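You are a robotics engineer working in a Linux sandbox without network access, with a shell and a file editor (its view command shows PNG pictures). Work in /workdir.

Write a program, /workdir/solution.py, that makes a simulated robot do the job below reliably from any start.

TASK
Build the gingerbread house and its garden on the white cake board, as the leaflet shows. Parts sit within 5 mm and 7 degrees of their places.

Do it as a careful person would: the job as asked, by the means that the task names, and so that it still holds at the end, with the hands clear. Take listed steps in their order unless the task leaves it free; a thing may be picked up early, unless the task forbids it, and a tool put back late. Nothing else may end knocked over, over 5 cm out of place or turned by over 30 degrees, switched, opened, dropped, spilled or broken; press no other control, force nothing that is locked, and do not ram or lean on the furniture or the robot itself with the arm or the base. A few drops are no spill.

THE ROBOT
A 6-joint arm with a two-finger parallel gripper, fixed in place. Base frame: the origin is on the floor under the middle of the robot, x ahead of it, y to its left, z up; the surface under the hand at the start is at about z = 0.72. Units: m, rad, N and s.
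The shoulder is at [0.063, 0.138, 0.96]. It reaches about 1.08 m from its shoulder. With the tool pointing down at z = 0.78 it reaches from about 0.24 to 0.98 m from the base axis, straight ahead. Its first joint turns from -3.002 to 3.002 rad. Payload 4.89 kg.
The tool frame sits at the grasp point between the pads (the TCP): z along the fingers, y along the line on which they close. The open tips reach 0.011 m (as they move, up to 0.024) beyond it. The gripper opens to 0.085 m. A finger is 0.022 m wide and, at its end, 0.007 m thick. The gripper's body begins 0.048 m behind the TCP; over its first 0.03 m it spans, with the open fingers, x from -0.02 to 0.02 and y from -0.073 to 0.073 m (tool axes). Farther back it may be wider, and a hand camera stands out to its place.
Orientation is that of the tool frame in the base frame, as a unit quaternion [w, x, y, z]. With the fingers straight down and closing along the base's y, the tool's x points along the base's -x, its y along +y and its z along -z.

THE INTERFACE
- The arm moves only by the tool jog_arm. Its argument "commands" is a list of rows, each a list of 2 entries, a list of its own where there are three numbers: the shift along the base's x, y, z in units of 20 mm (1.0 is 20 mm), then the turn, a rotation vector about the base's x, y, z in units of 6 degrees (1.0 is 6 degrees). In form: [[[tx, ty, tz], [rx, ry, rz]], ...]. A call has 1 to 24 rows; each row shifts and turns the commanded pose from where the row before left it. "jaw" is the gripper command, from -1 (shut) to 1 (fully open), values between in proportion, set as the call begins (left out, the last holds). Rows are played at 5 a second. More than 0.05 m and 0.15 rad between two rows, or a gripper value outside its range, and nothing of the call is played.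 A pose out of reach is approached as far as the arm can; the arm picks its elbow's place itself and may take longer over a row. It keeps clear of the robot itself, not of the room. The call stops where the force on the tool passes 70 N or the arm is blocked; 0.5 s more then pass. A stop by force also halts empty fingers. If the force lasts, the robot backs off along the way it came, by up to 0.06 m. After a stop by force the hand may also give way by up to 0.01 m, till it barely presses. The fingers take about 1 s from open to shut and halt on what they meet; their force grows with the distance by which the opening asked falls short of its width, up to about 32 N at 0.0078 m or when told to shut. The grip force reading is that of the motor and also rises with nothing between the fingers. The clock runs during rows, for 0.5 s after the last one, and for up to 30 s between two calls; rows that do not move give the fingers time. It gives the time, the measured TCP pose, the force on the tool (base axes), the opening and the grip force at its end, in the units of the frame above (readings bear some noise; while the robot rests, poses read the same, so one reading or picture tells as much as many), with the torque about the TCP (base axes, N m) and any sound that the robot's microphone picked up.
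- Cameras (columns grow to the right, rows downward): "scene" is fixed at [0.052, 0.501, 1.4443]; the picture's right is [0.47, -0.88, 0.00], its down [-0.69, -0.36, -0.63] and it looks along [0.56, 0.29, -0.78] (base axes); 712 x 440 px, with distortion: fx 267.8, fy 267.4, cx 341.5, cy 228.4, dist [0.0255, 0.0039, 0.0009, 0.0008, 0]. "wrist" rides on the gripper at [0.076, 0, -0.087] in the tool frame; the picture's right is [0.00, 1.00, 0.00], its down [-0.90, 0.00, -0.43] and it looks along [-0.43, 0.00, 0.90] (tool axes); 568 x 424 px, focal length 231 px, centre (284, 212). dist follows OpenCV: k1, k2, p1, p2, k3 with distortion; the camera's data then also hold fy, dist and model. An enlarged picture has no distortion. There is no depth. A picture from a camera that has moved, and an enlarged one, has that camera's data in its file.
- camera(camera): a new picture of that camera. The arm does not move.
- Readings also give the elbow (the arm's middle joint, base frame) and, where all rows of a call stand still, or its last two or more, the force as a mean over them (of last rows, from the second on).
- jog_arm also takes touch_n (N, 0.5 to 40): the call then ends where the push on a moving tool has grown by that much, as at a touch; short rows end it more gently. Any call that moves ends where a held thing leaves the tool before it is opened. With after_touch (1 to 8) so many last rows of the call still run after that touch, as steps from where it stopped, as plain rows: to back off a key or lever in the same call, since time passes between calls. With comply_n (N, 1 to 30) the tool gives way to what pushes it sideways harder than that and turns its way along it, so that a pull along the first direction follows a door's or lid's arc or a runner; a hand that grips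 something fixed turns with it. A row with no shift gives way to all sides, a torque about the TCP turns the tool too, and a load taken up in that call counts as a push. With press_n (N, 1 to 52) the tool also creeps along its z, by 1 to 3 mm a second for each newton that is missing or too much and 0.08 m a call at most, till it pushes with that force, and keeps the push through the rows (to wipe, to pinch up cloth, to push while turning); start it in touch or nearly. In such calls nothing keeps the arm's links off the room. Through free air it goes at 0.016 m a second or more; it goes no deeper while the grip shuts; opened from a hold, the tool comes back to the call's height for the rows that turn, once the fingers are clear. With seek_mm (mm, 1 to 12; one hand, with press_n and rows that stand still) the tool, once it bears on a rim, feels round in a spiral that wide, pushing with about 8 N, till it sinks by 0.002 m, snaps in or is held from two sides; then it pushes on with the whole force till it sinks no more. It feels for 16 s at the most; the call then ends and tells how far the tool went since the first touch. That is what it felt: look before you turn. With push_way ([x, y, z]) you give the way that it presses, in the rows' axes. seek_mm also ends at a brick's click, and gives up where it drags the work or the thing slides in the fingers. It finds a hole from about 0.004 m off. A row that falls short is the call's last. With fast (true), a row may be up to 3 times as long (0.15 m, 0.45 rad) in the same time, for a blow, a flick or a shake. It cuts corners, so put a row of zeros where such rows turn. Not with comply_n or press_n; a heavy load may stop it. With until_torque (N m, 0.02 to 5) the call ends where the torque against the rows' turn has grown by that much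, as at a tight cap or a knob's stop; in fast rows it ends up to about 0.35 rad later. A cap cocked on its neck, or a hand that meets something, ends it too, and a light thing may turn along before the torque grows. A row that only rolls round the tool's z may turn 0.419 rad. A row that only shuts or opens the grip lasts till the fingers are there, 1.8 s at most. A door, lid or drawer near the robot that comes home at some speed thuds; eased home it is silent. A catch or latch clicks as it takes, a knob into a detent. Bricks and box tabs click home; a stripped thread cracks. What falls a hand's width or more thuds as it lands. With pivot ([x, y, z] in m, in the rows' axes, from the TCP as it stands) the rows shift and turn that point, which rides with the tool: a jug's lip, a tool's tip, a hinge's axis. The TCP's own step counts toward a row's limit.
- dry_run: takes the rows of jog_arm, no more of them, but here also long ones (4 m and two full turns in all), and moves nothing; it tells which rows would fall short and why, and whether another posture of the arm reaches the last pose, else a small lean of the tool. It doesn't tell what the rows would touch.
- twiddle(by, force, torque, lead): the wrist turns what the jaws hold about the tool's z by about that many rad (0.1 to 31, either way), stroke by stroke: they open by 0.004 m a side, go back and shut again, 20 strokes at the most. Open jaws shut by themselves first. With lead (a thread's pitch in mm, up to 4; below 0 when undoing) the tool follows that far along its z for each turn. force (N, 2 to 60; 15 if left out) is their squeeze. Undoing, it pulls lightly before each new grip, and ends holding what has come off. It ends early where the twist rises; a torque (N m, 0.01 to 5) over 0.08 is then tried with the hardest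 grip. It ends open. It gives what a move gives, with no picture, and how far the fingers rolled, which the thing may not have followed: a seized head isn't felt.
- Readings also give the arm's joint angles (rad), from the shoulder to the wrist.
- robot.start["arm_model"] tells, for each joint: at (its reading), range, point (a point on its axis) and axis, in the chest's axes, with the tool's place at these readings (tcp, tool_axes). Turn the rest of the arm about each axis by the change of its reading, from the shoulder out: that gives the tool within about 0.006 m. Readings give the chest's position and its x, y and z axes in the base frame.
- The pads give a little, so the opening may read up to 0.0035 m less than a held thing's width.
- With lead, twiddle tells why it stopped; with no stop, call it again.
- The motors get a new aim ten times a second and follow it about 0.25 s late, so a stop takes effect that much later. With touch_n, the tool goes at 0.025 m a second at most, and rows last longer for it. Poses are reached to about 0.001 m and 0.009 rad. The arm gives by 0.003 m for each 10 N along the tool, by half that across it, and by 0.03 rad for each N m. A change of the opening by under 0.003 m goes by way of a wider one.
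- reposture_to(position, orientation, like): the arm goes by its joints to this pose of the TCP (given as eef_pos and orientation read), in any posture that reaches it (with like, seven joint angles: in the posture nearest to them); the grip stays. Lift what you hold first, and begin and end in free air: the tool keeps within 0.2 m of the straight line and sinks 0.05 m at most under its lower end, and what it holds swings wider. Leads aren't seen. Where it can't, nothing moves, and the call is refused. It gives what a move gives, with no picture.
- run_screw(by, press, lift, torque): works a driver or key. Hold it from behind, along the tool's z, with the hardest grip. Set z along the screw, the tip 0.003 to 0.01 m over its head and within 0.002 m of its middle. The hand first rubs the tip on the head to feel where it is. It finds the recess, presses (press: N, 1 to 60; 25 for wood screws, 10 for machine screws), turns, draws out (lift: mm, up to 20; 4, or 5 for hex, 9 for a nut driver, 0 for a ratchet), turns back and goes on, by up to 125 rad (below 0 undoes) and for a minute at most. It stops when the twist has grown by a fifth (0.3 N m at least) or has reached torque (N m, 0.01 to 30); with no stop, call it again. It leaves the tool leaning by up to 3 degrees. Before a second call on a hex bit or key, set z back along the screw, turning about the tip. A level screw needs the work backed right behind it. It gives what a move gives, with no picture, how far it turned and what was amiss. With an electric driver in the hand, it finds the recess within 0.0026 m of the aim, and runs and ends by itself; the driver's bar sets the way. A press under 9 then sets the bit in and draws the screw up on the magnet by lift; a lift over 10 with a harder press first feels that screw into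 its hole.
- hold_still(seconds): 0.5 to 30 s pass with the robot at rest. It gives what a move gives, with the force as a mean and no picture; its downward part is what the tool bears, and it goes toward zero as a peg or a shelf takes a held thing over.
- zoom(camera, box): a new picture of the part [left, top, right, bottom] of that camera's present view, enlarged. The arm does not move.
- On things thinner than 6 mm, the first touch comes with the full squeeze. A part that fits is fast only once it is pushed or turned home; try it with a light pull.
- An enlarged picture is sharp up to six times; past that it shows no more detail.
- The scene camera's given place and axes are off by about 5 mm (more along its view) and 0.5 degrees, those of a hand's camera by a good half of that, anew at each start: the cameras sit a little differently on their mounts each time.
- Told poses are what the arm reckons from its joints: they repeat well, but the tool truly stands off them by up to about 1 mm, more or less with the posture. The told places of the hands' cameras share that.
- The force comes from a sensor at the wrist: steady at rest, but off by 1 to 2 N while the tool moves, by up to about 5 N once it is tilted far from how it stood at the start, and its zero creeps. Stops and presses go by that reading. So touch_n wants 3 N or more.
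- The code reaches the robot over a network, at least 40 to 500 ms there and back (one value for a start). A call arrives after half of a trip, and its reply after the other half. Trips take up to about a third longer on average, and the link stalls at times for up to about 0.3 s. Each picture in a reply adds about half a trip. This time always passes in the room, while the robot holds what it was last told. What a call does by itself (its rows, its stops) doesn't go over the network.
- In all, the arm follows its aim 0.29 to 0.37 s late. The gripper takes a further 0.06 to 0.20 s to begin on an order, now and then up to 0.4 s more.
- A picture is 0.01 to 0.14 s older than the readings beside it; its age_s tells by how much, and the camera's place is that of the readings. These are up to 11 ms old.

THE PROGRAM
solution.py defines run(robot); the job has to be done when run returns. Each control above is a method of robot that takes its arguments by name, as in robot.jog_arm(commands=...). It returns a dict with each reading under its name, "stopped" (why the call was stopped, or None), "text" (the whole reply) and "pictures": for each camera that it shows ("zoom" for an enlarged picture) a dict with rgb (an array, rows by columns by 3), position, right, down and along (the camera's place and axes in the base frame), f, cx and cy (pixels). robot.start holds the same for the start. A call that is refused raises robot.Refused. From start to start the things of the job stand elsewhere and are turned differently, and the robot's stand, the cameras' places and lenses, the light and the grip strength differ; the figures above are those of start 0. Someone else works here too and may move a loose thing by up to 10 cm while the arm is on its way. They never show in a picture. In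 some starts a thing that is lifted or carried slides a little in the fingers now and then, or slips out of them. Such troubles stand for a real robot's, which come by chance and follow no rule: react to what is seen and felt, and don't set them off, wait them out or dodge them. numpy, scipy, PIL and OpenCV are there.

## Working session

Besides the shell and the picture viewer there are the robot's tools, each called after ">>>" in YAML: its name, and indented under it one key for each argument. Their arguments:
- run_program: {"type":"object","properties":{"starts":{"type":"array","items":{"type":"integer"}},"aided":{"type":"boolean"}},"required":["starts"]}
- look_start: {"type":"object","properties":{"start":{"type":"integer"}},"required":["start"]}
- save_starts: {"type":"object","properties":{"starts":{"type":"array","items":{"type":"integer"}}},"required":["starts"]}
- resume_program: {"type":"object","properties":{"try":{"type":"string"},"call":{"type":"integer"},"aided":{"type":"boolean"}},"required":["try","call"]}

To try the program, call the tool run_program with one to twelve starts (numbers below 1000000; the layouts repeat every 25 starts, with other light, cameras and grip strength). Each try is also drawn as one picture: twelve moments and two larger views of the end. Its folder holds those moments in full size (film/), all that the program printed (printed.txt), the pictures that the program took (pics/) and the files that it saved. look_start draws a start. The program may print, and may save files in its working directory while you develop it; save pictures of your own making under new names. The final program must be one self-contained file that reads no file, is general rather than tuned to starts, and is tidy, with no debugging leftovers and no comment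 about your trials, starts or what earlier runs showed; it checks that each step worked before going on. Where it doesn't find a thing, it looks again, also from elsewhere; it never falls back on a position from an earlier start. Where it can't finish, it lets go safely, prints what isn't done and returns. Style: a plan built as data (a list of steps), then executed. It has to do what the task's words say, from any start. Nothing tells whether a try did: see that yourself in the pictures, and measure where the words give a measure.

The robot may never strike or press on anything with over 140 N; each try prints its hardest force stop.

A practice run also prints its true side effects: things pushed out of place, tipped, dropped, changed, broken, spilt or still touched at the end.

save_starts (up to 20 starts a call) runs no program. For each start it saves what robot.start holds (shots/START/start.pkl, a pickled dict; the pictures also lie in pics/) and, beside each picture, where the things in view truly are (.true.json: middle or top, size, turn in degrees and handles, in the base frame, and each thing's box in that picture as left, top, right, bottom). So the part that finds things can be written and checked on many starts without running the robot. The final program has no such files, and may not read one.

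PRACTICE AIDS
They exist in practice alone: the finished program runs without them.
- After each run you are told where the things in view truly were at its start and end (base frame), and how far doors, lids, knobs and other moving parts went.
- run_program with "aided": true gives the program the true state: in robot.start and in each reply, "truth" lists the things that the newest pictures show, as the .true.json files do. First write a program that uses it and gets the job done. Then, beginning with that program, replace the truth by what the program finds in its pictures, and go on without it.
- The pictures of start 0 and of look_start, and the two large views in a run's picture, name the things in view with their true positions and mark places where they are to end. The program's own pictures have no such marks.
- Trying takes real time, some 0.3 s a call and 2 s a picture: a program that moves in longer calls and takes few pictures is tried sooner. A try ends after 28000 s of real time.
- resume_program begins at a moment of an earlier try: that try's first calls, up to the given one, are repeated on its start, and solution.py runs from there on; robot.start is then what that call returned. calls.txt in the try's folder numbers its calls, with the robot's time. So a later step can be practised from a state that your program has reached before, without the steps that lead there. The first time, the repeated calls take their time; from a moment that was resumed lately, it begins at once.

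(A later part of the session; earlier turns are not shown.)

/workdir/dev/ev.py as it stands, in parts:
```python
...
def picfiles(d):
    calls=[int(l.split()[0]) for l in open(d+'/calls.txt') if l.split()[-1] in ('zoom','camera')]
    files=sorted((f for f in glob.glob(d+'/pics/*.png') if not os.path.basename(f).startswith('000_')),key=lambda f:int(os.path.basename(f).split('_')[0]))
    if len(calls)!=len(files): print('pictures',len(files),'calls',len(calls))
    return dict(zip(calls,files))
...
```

```bash
cd /workdir/dev && cat > allpics.py <<'E'
"""every picture after the survey of some runs, small, to spot repeated picks"""
from ev import *
out=[]
for s in sys.argv[2:]:
    d=f'/workdir/runs/038_start{s}'; pf=picfiles(d); cs=sorted(pf)
    first=next(i for i in range(1,len(cs)) if cs[i]-cs[i-1]>=4 and cs[i]>30)
    ims=[]
    for c in cs[first-2:]:
        im=cv2.imread(pf[c]); im=np.clip(im*np.clip(150/np.percentile(im.mean(2),75),1,2.5),0,255).astype(np.uint8)
        im=cv2.resize(im,(110,82),interpolation=cv2.INTER_AREA); cv2.putText(im,f'{s} {c}',(2,10),0,0.35,(0,255,255),1); ims.append(im)
    n=18
    ims+= [ims[0]*0]*(-len(ims)%n)
    out+=[np.hstack(ims[i:i+n]) for i in range(0,len(ims),n)]+[np.full((8,110*n,3),255,np.uint8)]
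    print(s,len(cs)-first+2)
cv2.imwrite(f'/workdir/pics/{sys.argv[1]}.png',np.vstack(out))
E
PYTHONPATH=. python3 allpics.py all_a 748 749; PYTHONPATH=. python3 allpics.py all_b 754 756; PYTHONPATH=. python3 allpics.py all_c 757 759; PYTHONPATH=. python3 allpics.py all_d 761 762; PYTHONPATH=. python3 allpics.py all_e 763 764; PYTHONPATH=. python3 allpics.py all_f 766 767
```

```text
Traceback (most recent call last):
  File "/workdir/dev/allpics.py", line 2, in <module>
    from ev import *
  File "/workdir/dev/ev.py", line 2, in <module>
    from lib import *
  File "/workdir/dev/lib.py", line 6, in <module>
    from _built import *
  File "/workdir/dev/_built.py", line 12, in <module>
    import cv2
ModuleNotFoundError: No module named 'cv2'
Traceback (most recent call last):
  File "/workdir/dev/allpics.py", line 2, in <module>
    from ev import *
  File "/workdir/dev/ev.py", line 2, in <module>
    from lib import *
  File "/workdir/dev/lib.py", line 6, in <module>
    from _built import *
  File "/workdir/dev/_built.py", line 12, in <module>
    import cv2
ModuleNotFoundError: No module named 'cv2'
Traceback (most recent call last):
  File "/workdir/dev/allpics.py", line 2, in <module>
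    from ev import *
  File "/workdir/dev/ev.py", line 2, in <module>
    from lib import *
  File "/workdir/dev/lib.py", line 6, in <module>
    from _built import *
  File "/workdir/dev/_built.py", line 12, in <module>
    import cv2
ModuleNotFoundError: No module named 'cv2'
Traceback (most recent call last):
  File "/workdir/dev/allpics.py", line 2, in <module>
    from ev import *
  File "/workdir/dev/ev.py", line 2, in <module>
    from lib import *
  File "/workdir/dev/lib.py", line 6, in <module>
    from _built import *
  File "/workdir/dev/_built.py", line 12, in <module>
    import cv2
ModuleNotFoundError: No module named 'cv2'
Traceback (most recent call last):
  File "/workdir/dev/allpics.py", line 2, in <module>
    from ev import *
  File "/workdir/dev/ev.py", line 2, in <module>
    from lib import *
  File "/workdir/dev/lib.py", line 6, in <module>
    from _built import *
  File "/workdir/dev/_built.py", line 12, in <module>
    import cv2
ModuleNotFoundError: No module named 'cv2'
Traceback (most recent call last):
  File "/workdir/dev/allpics.py", line 2, in <module>
    from ev import *
  File "/workdir/dev/ev.py", line 2, in <module>
    from lib import *
  File "/workdir/dev/lib.py", line 6, in <module>
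    from _built import *
  File "/workdir/dev/_built.py", line 12, in <module>
    import cv2
ModuleNotFoundError: No module named 'cv2'
```

View /workdir/pics/all_a.png

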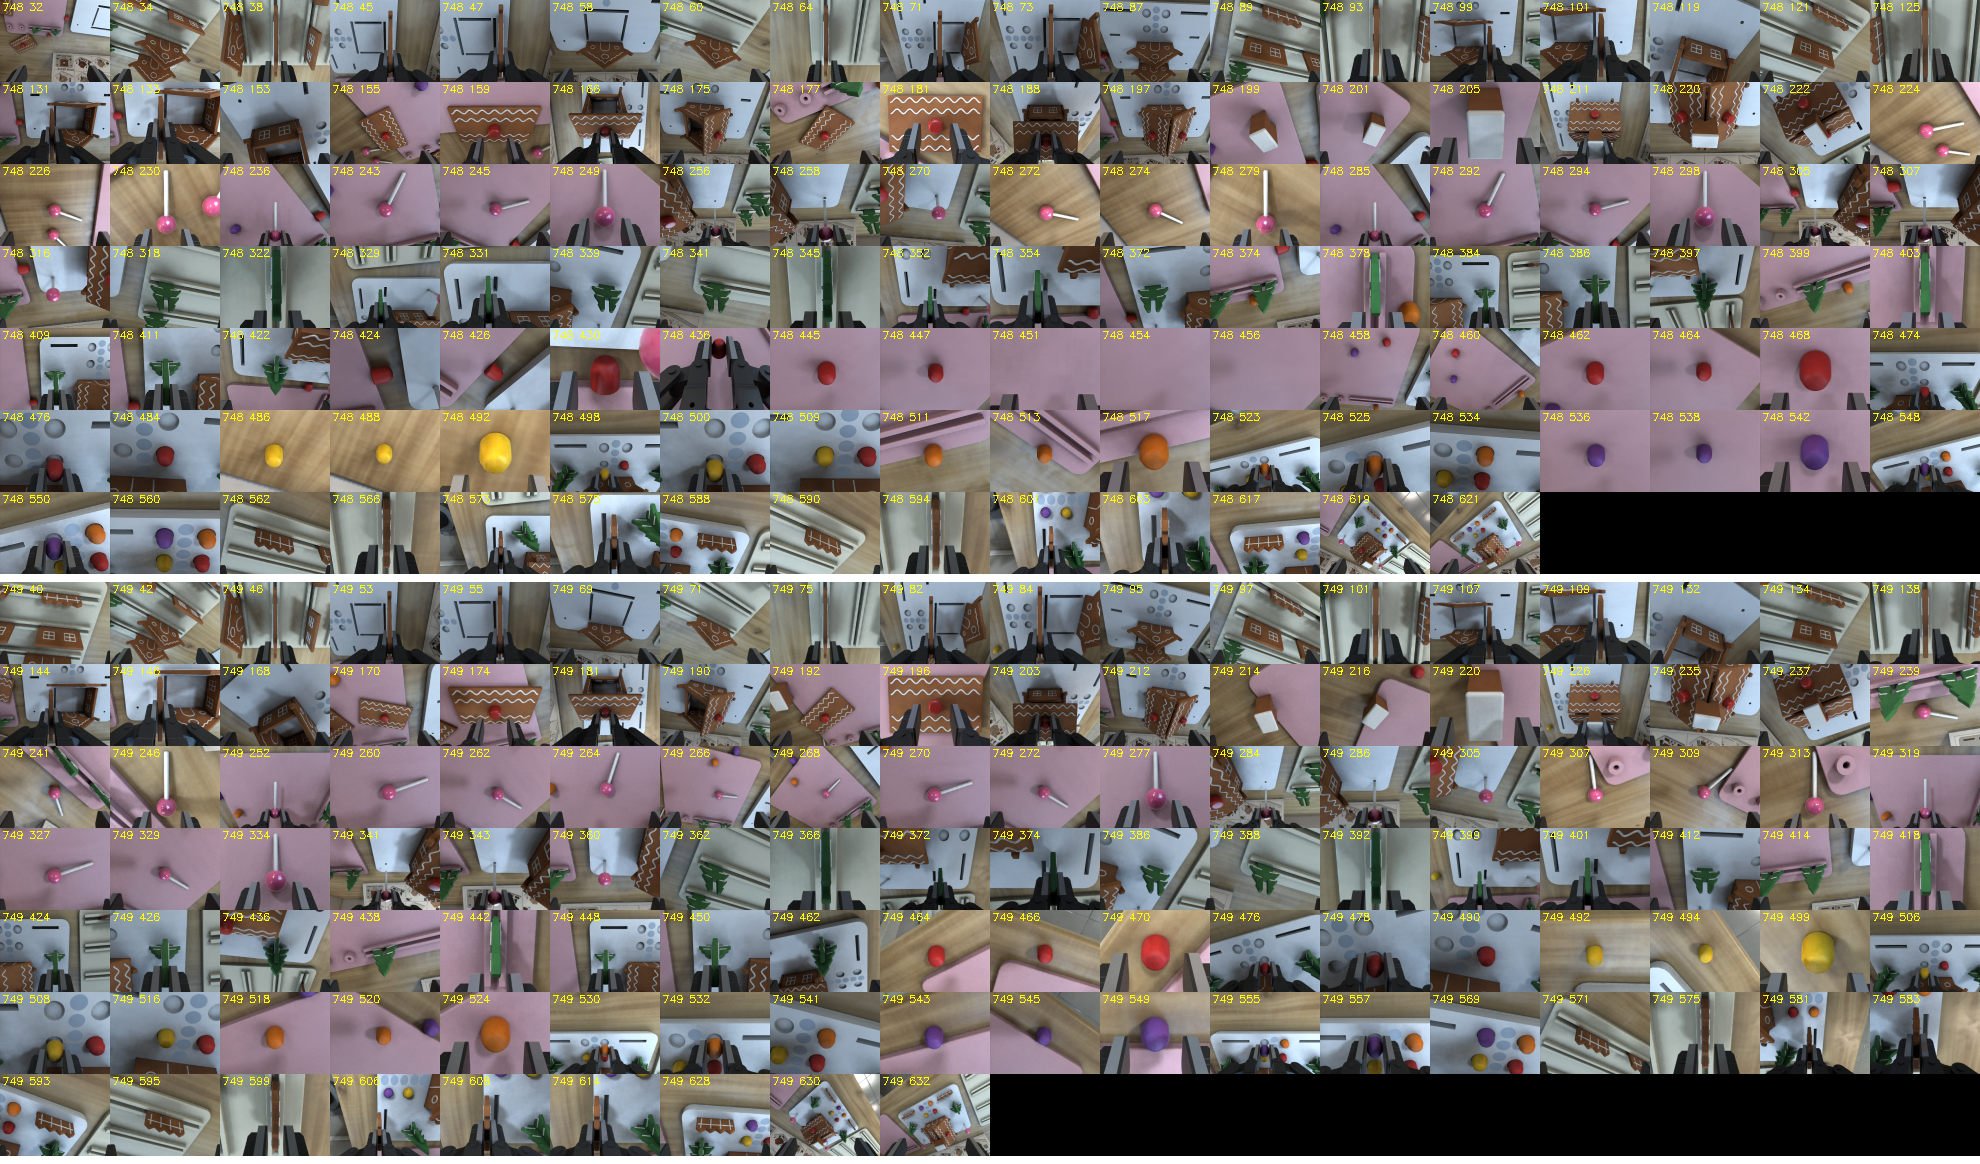

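View /workdir/pics/all_b.png

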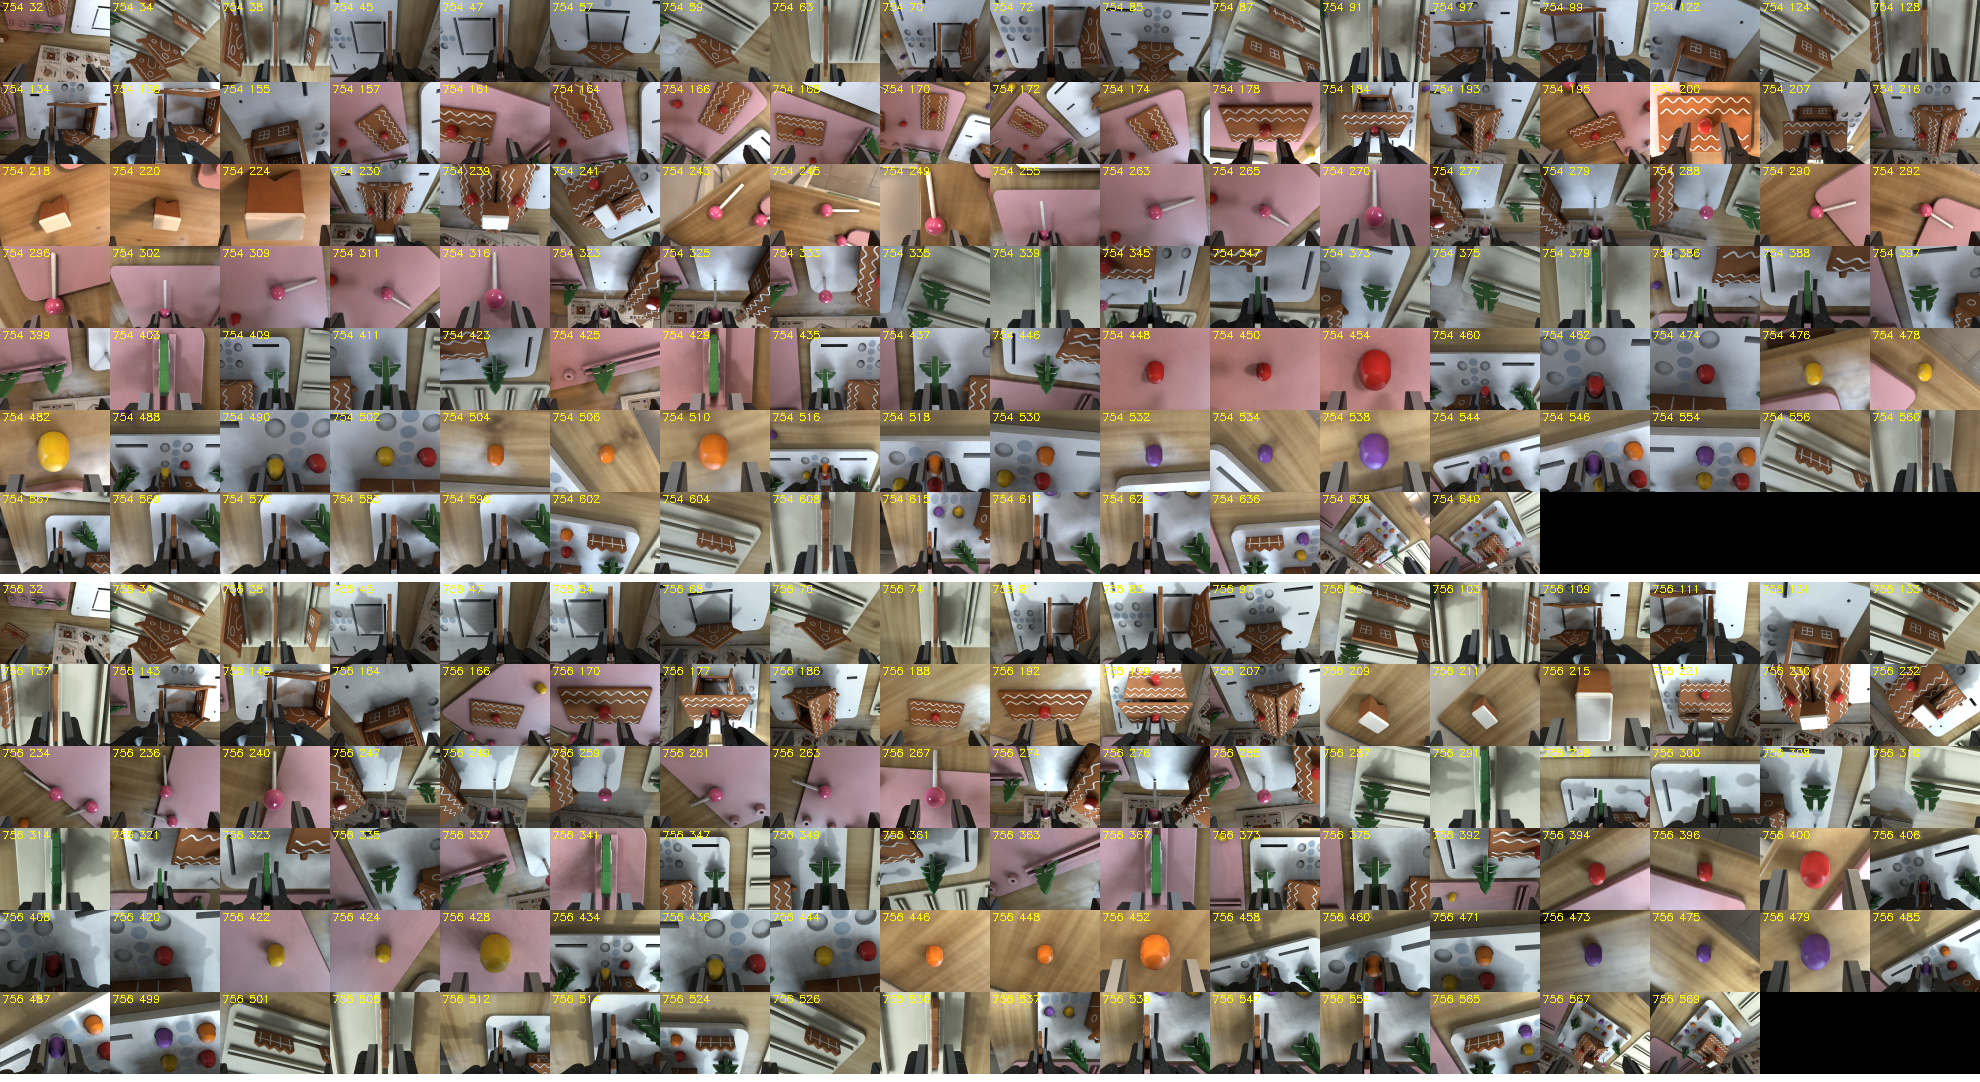

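View /workdir/pics/all_c.png

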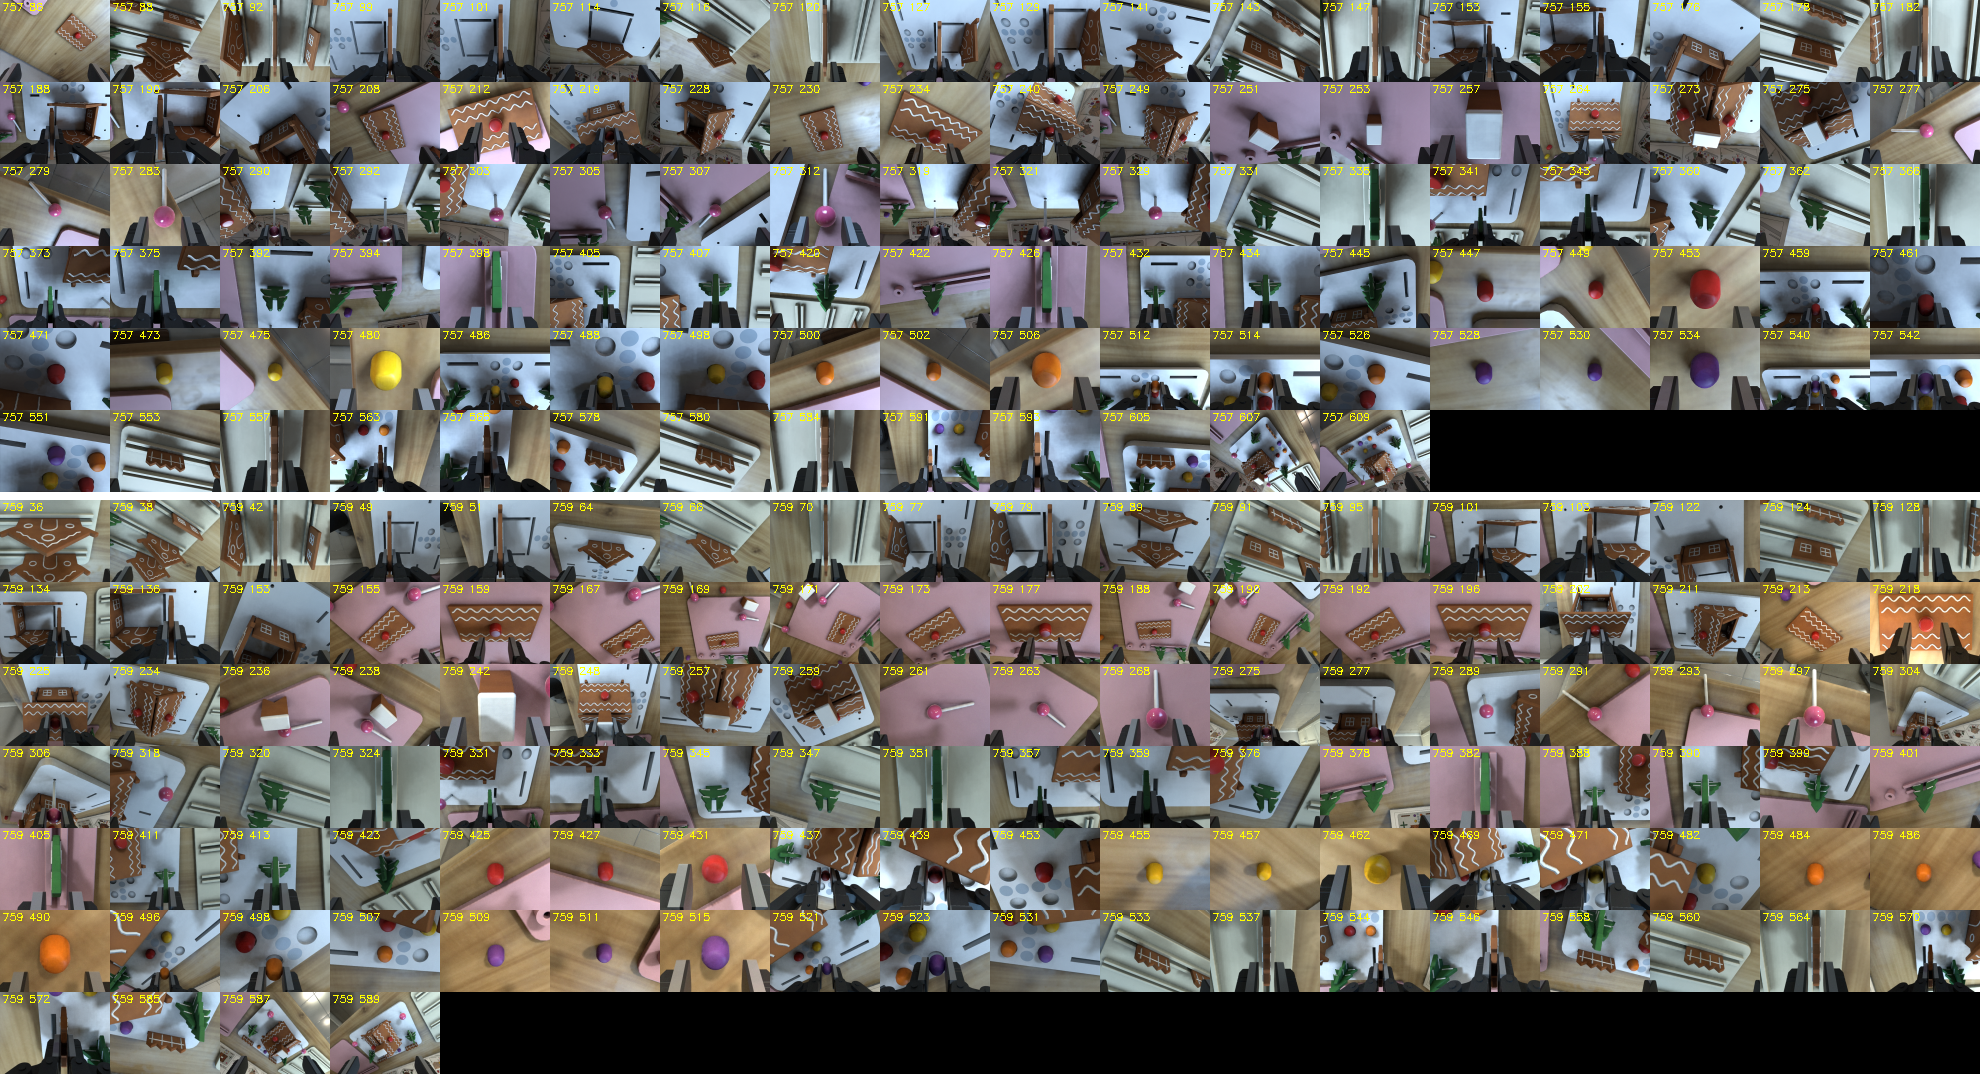

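View /workdir/pics/all_d.png

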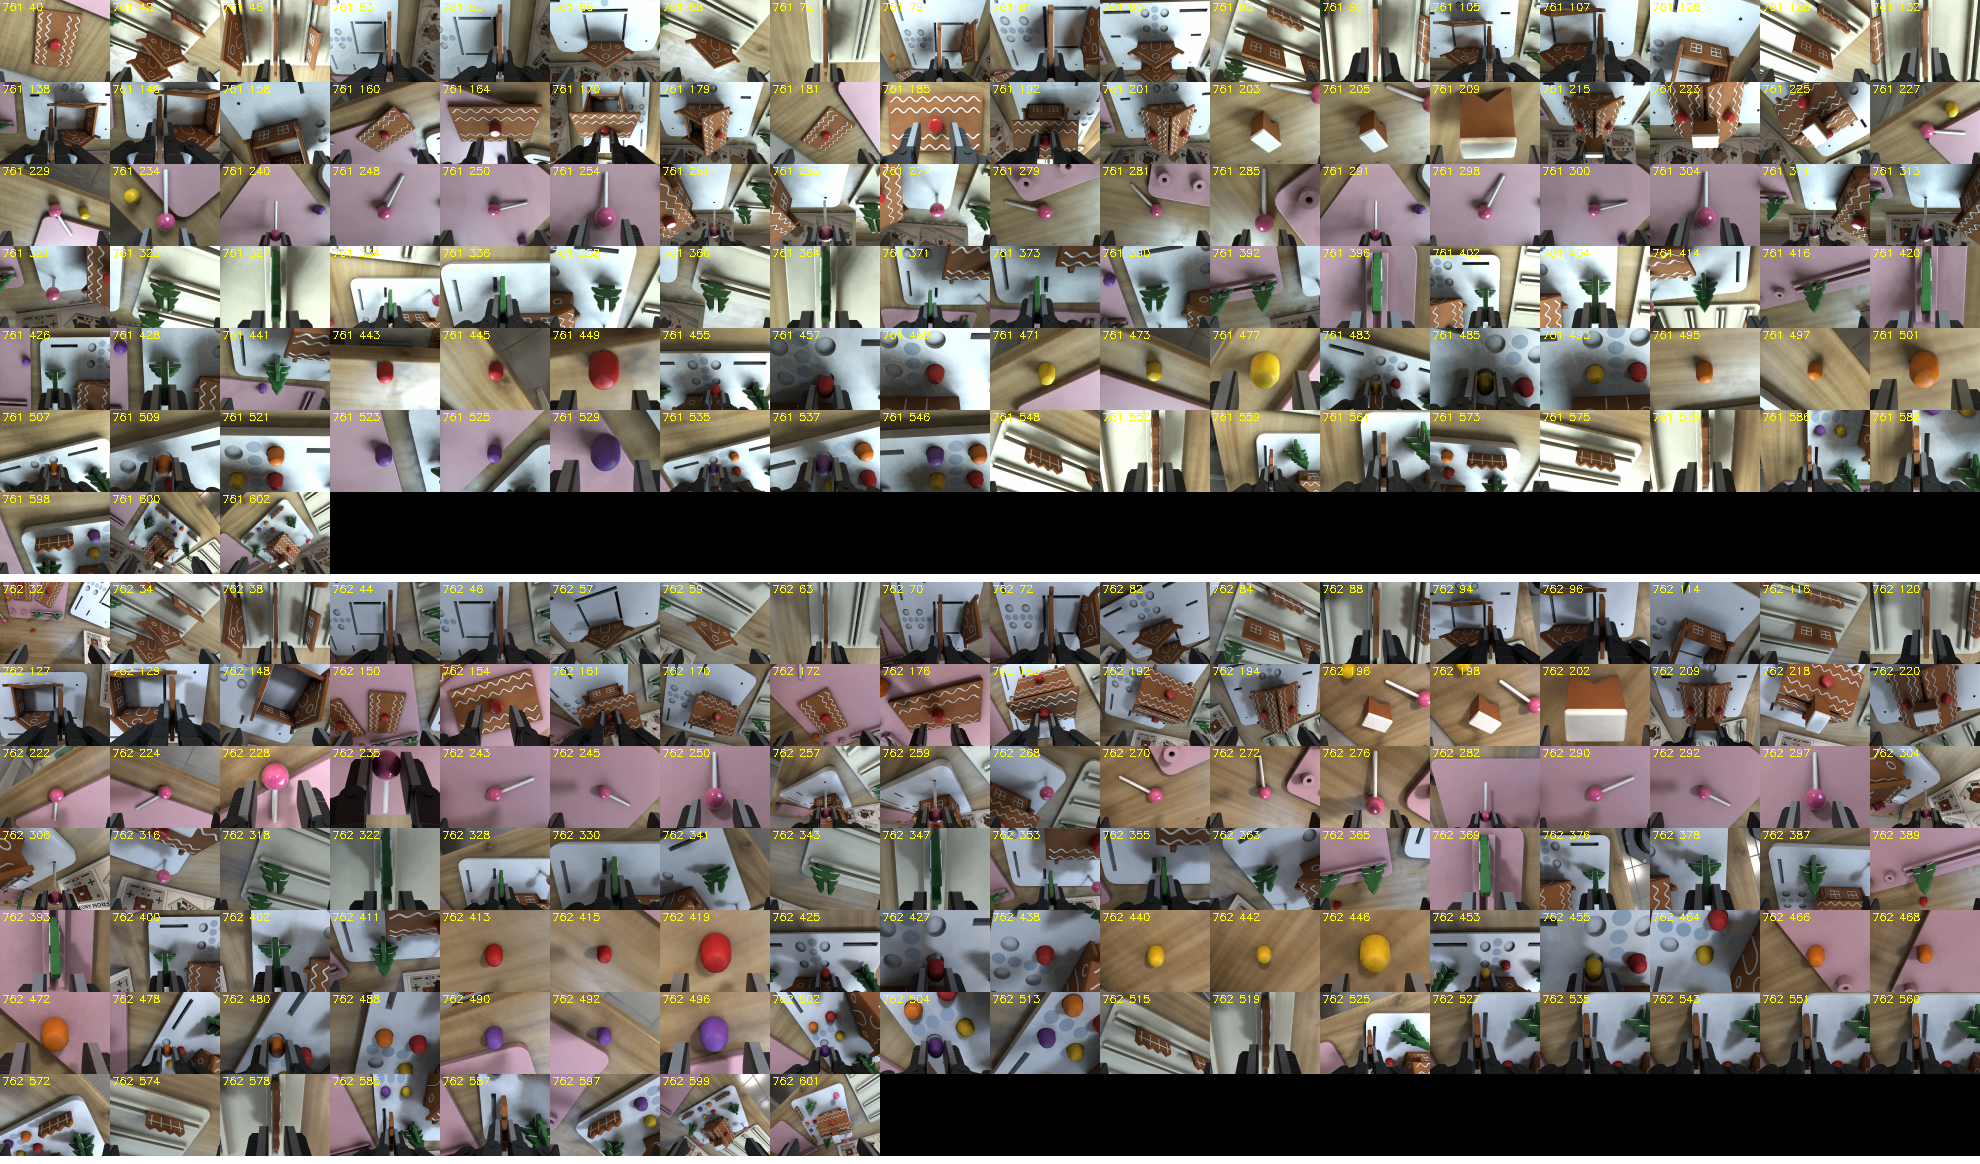

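View /workdir/pics/all_e.png

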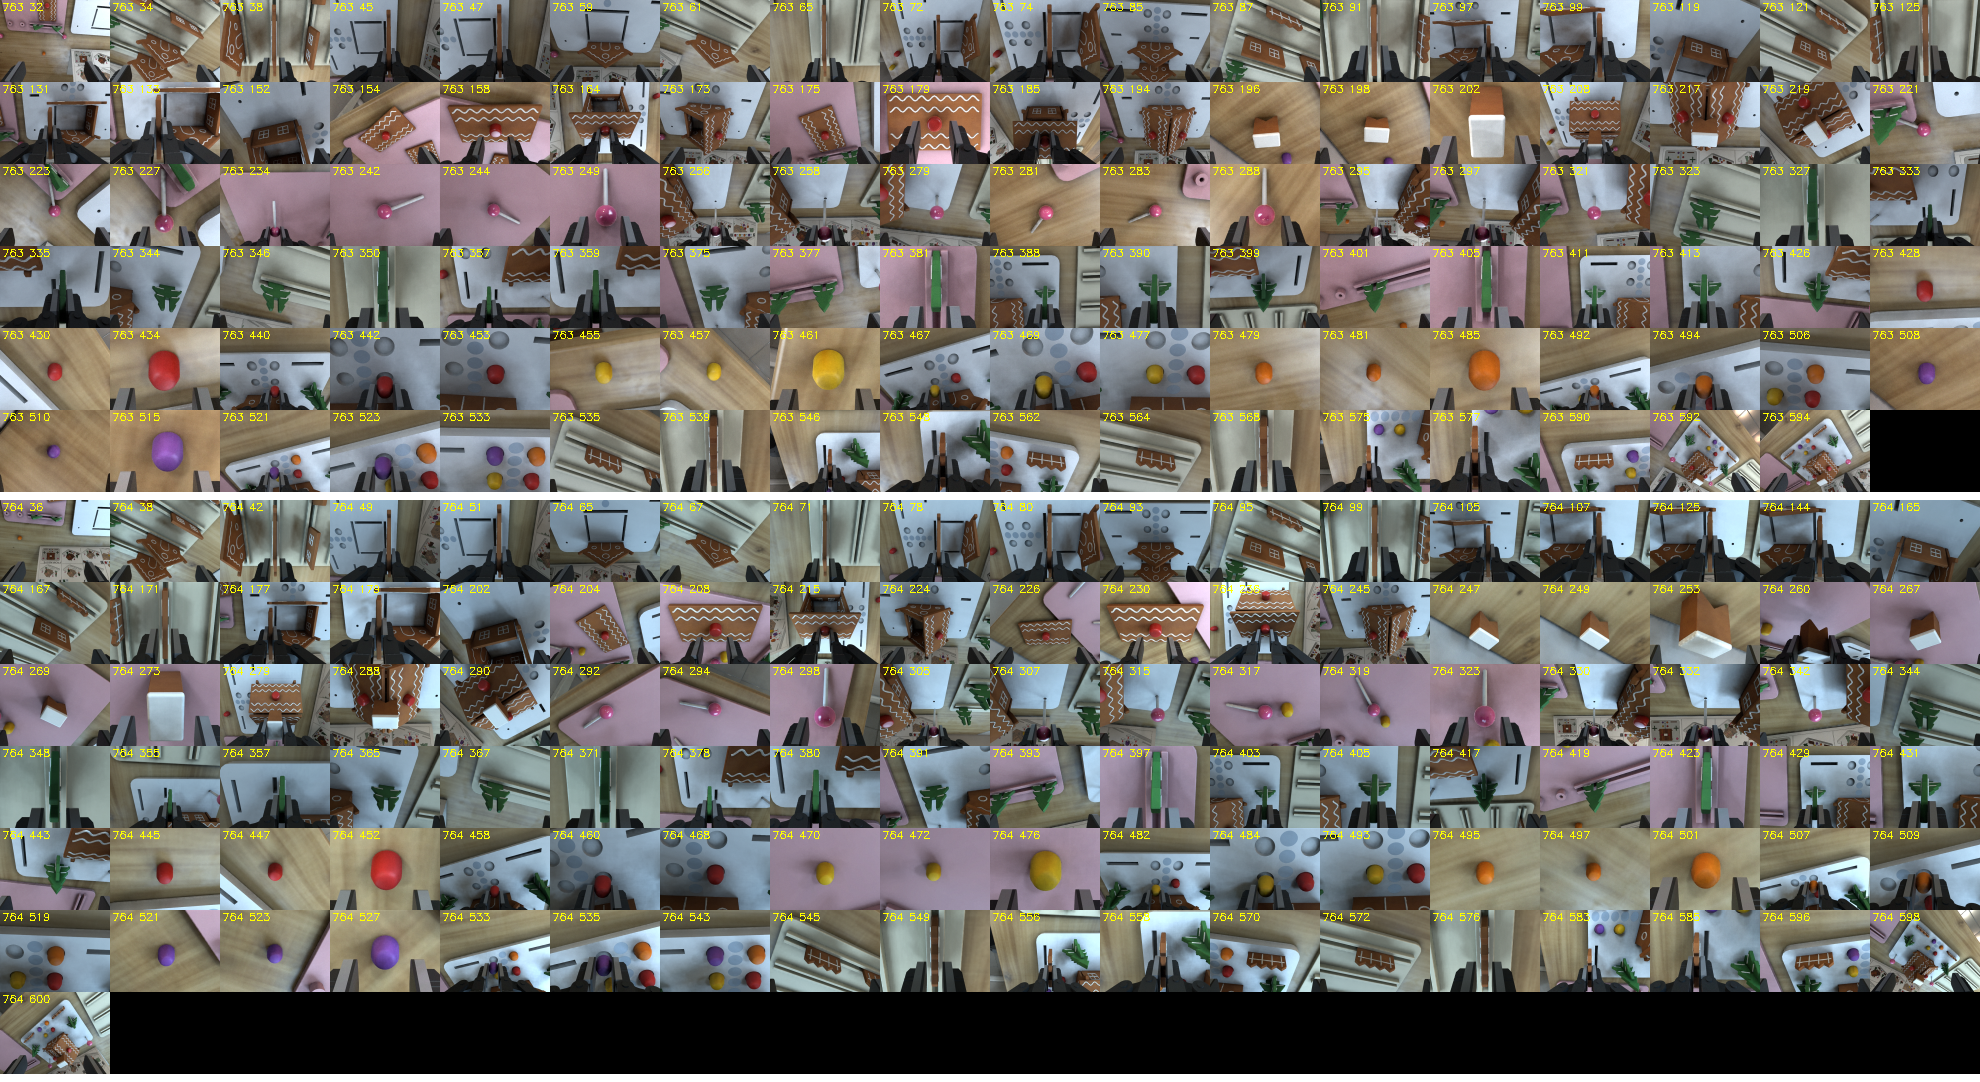

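View /workdir/pics/all_f.png

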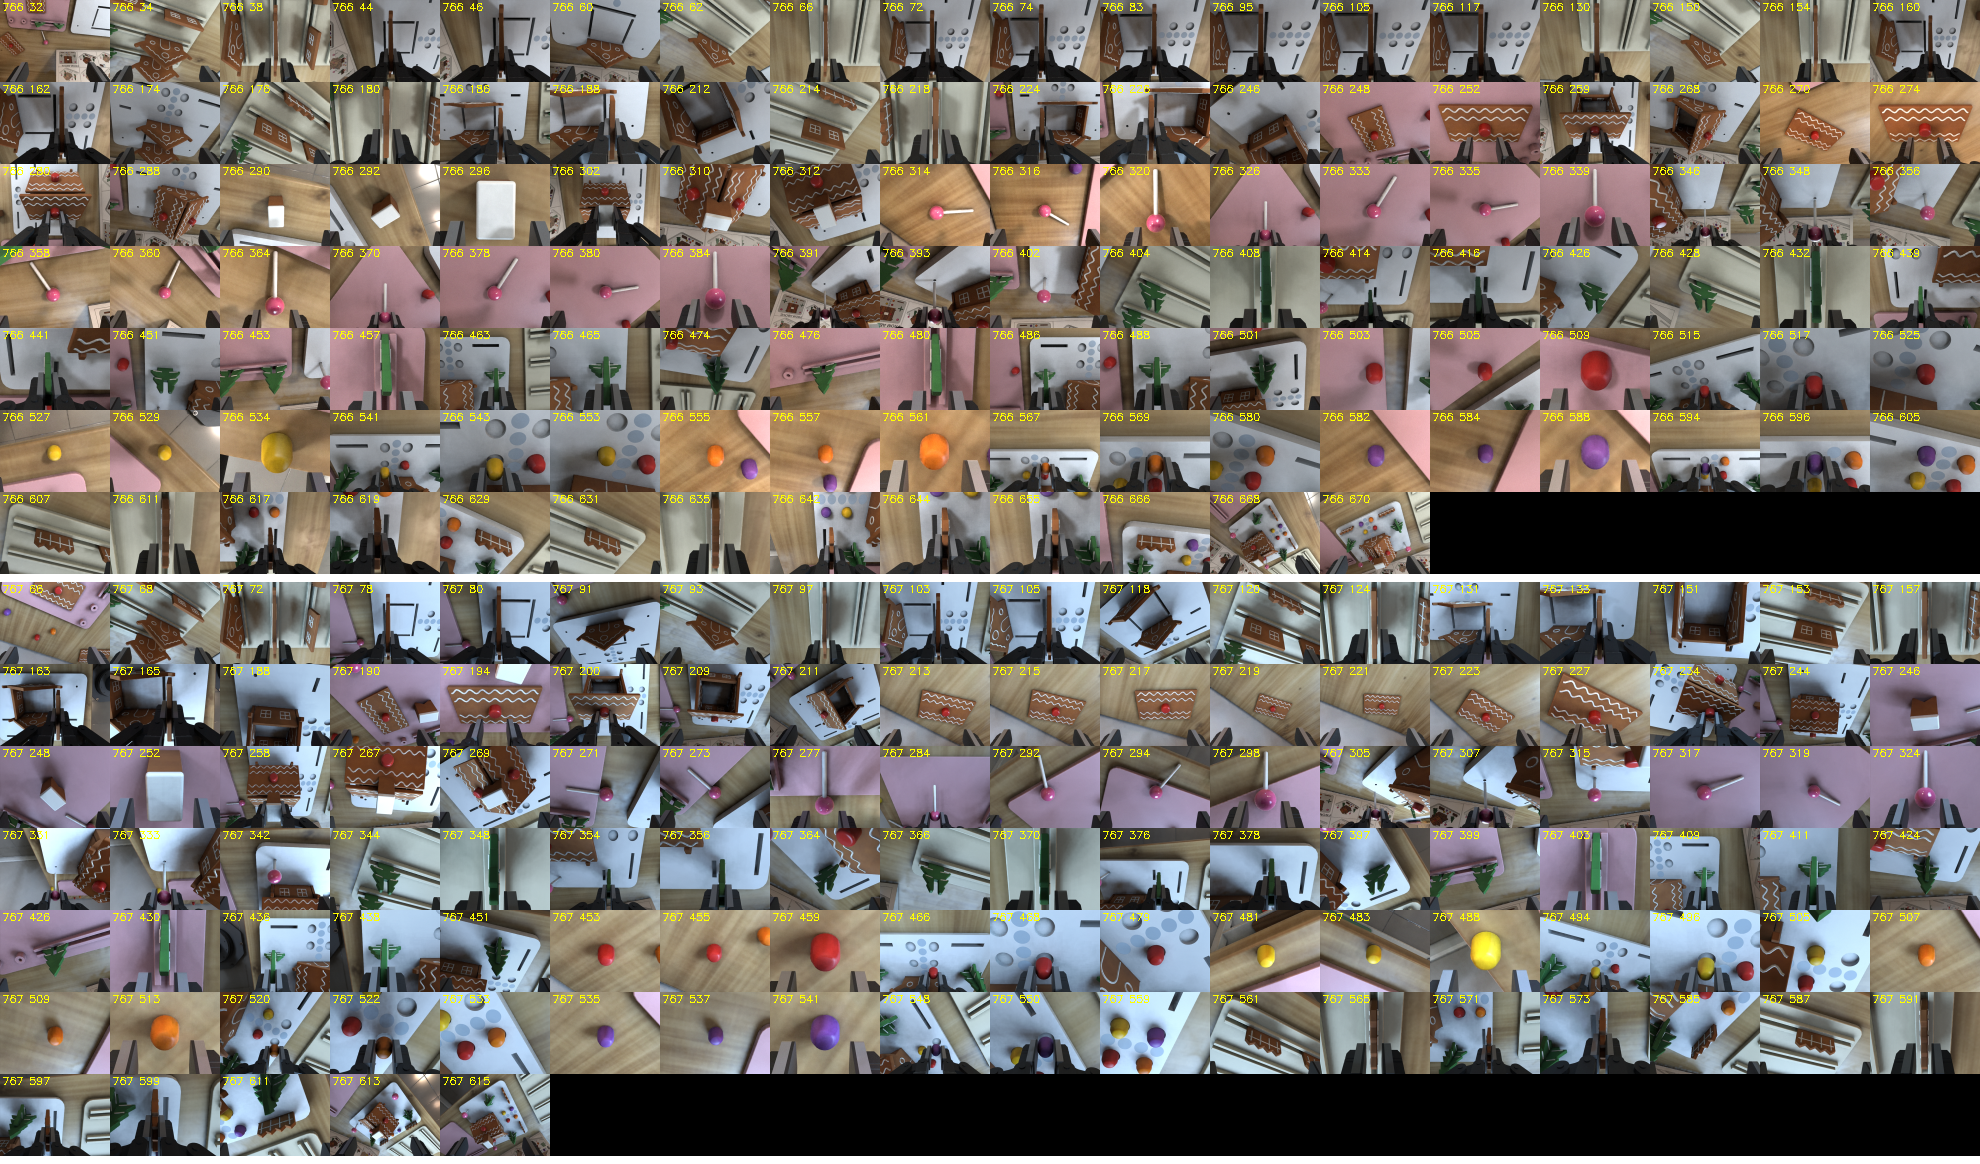

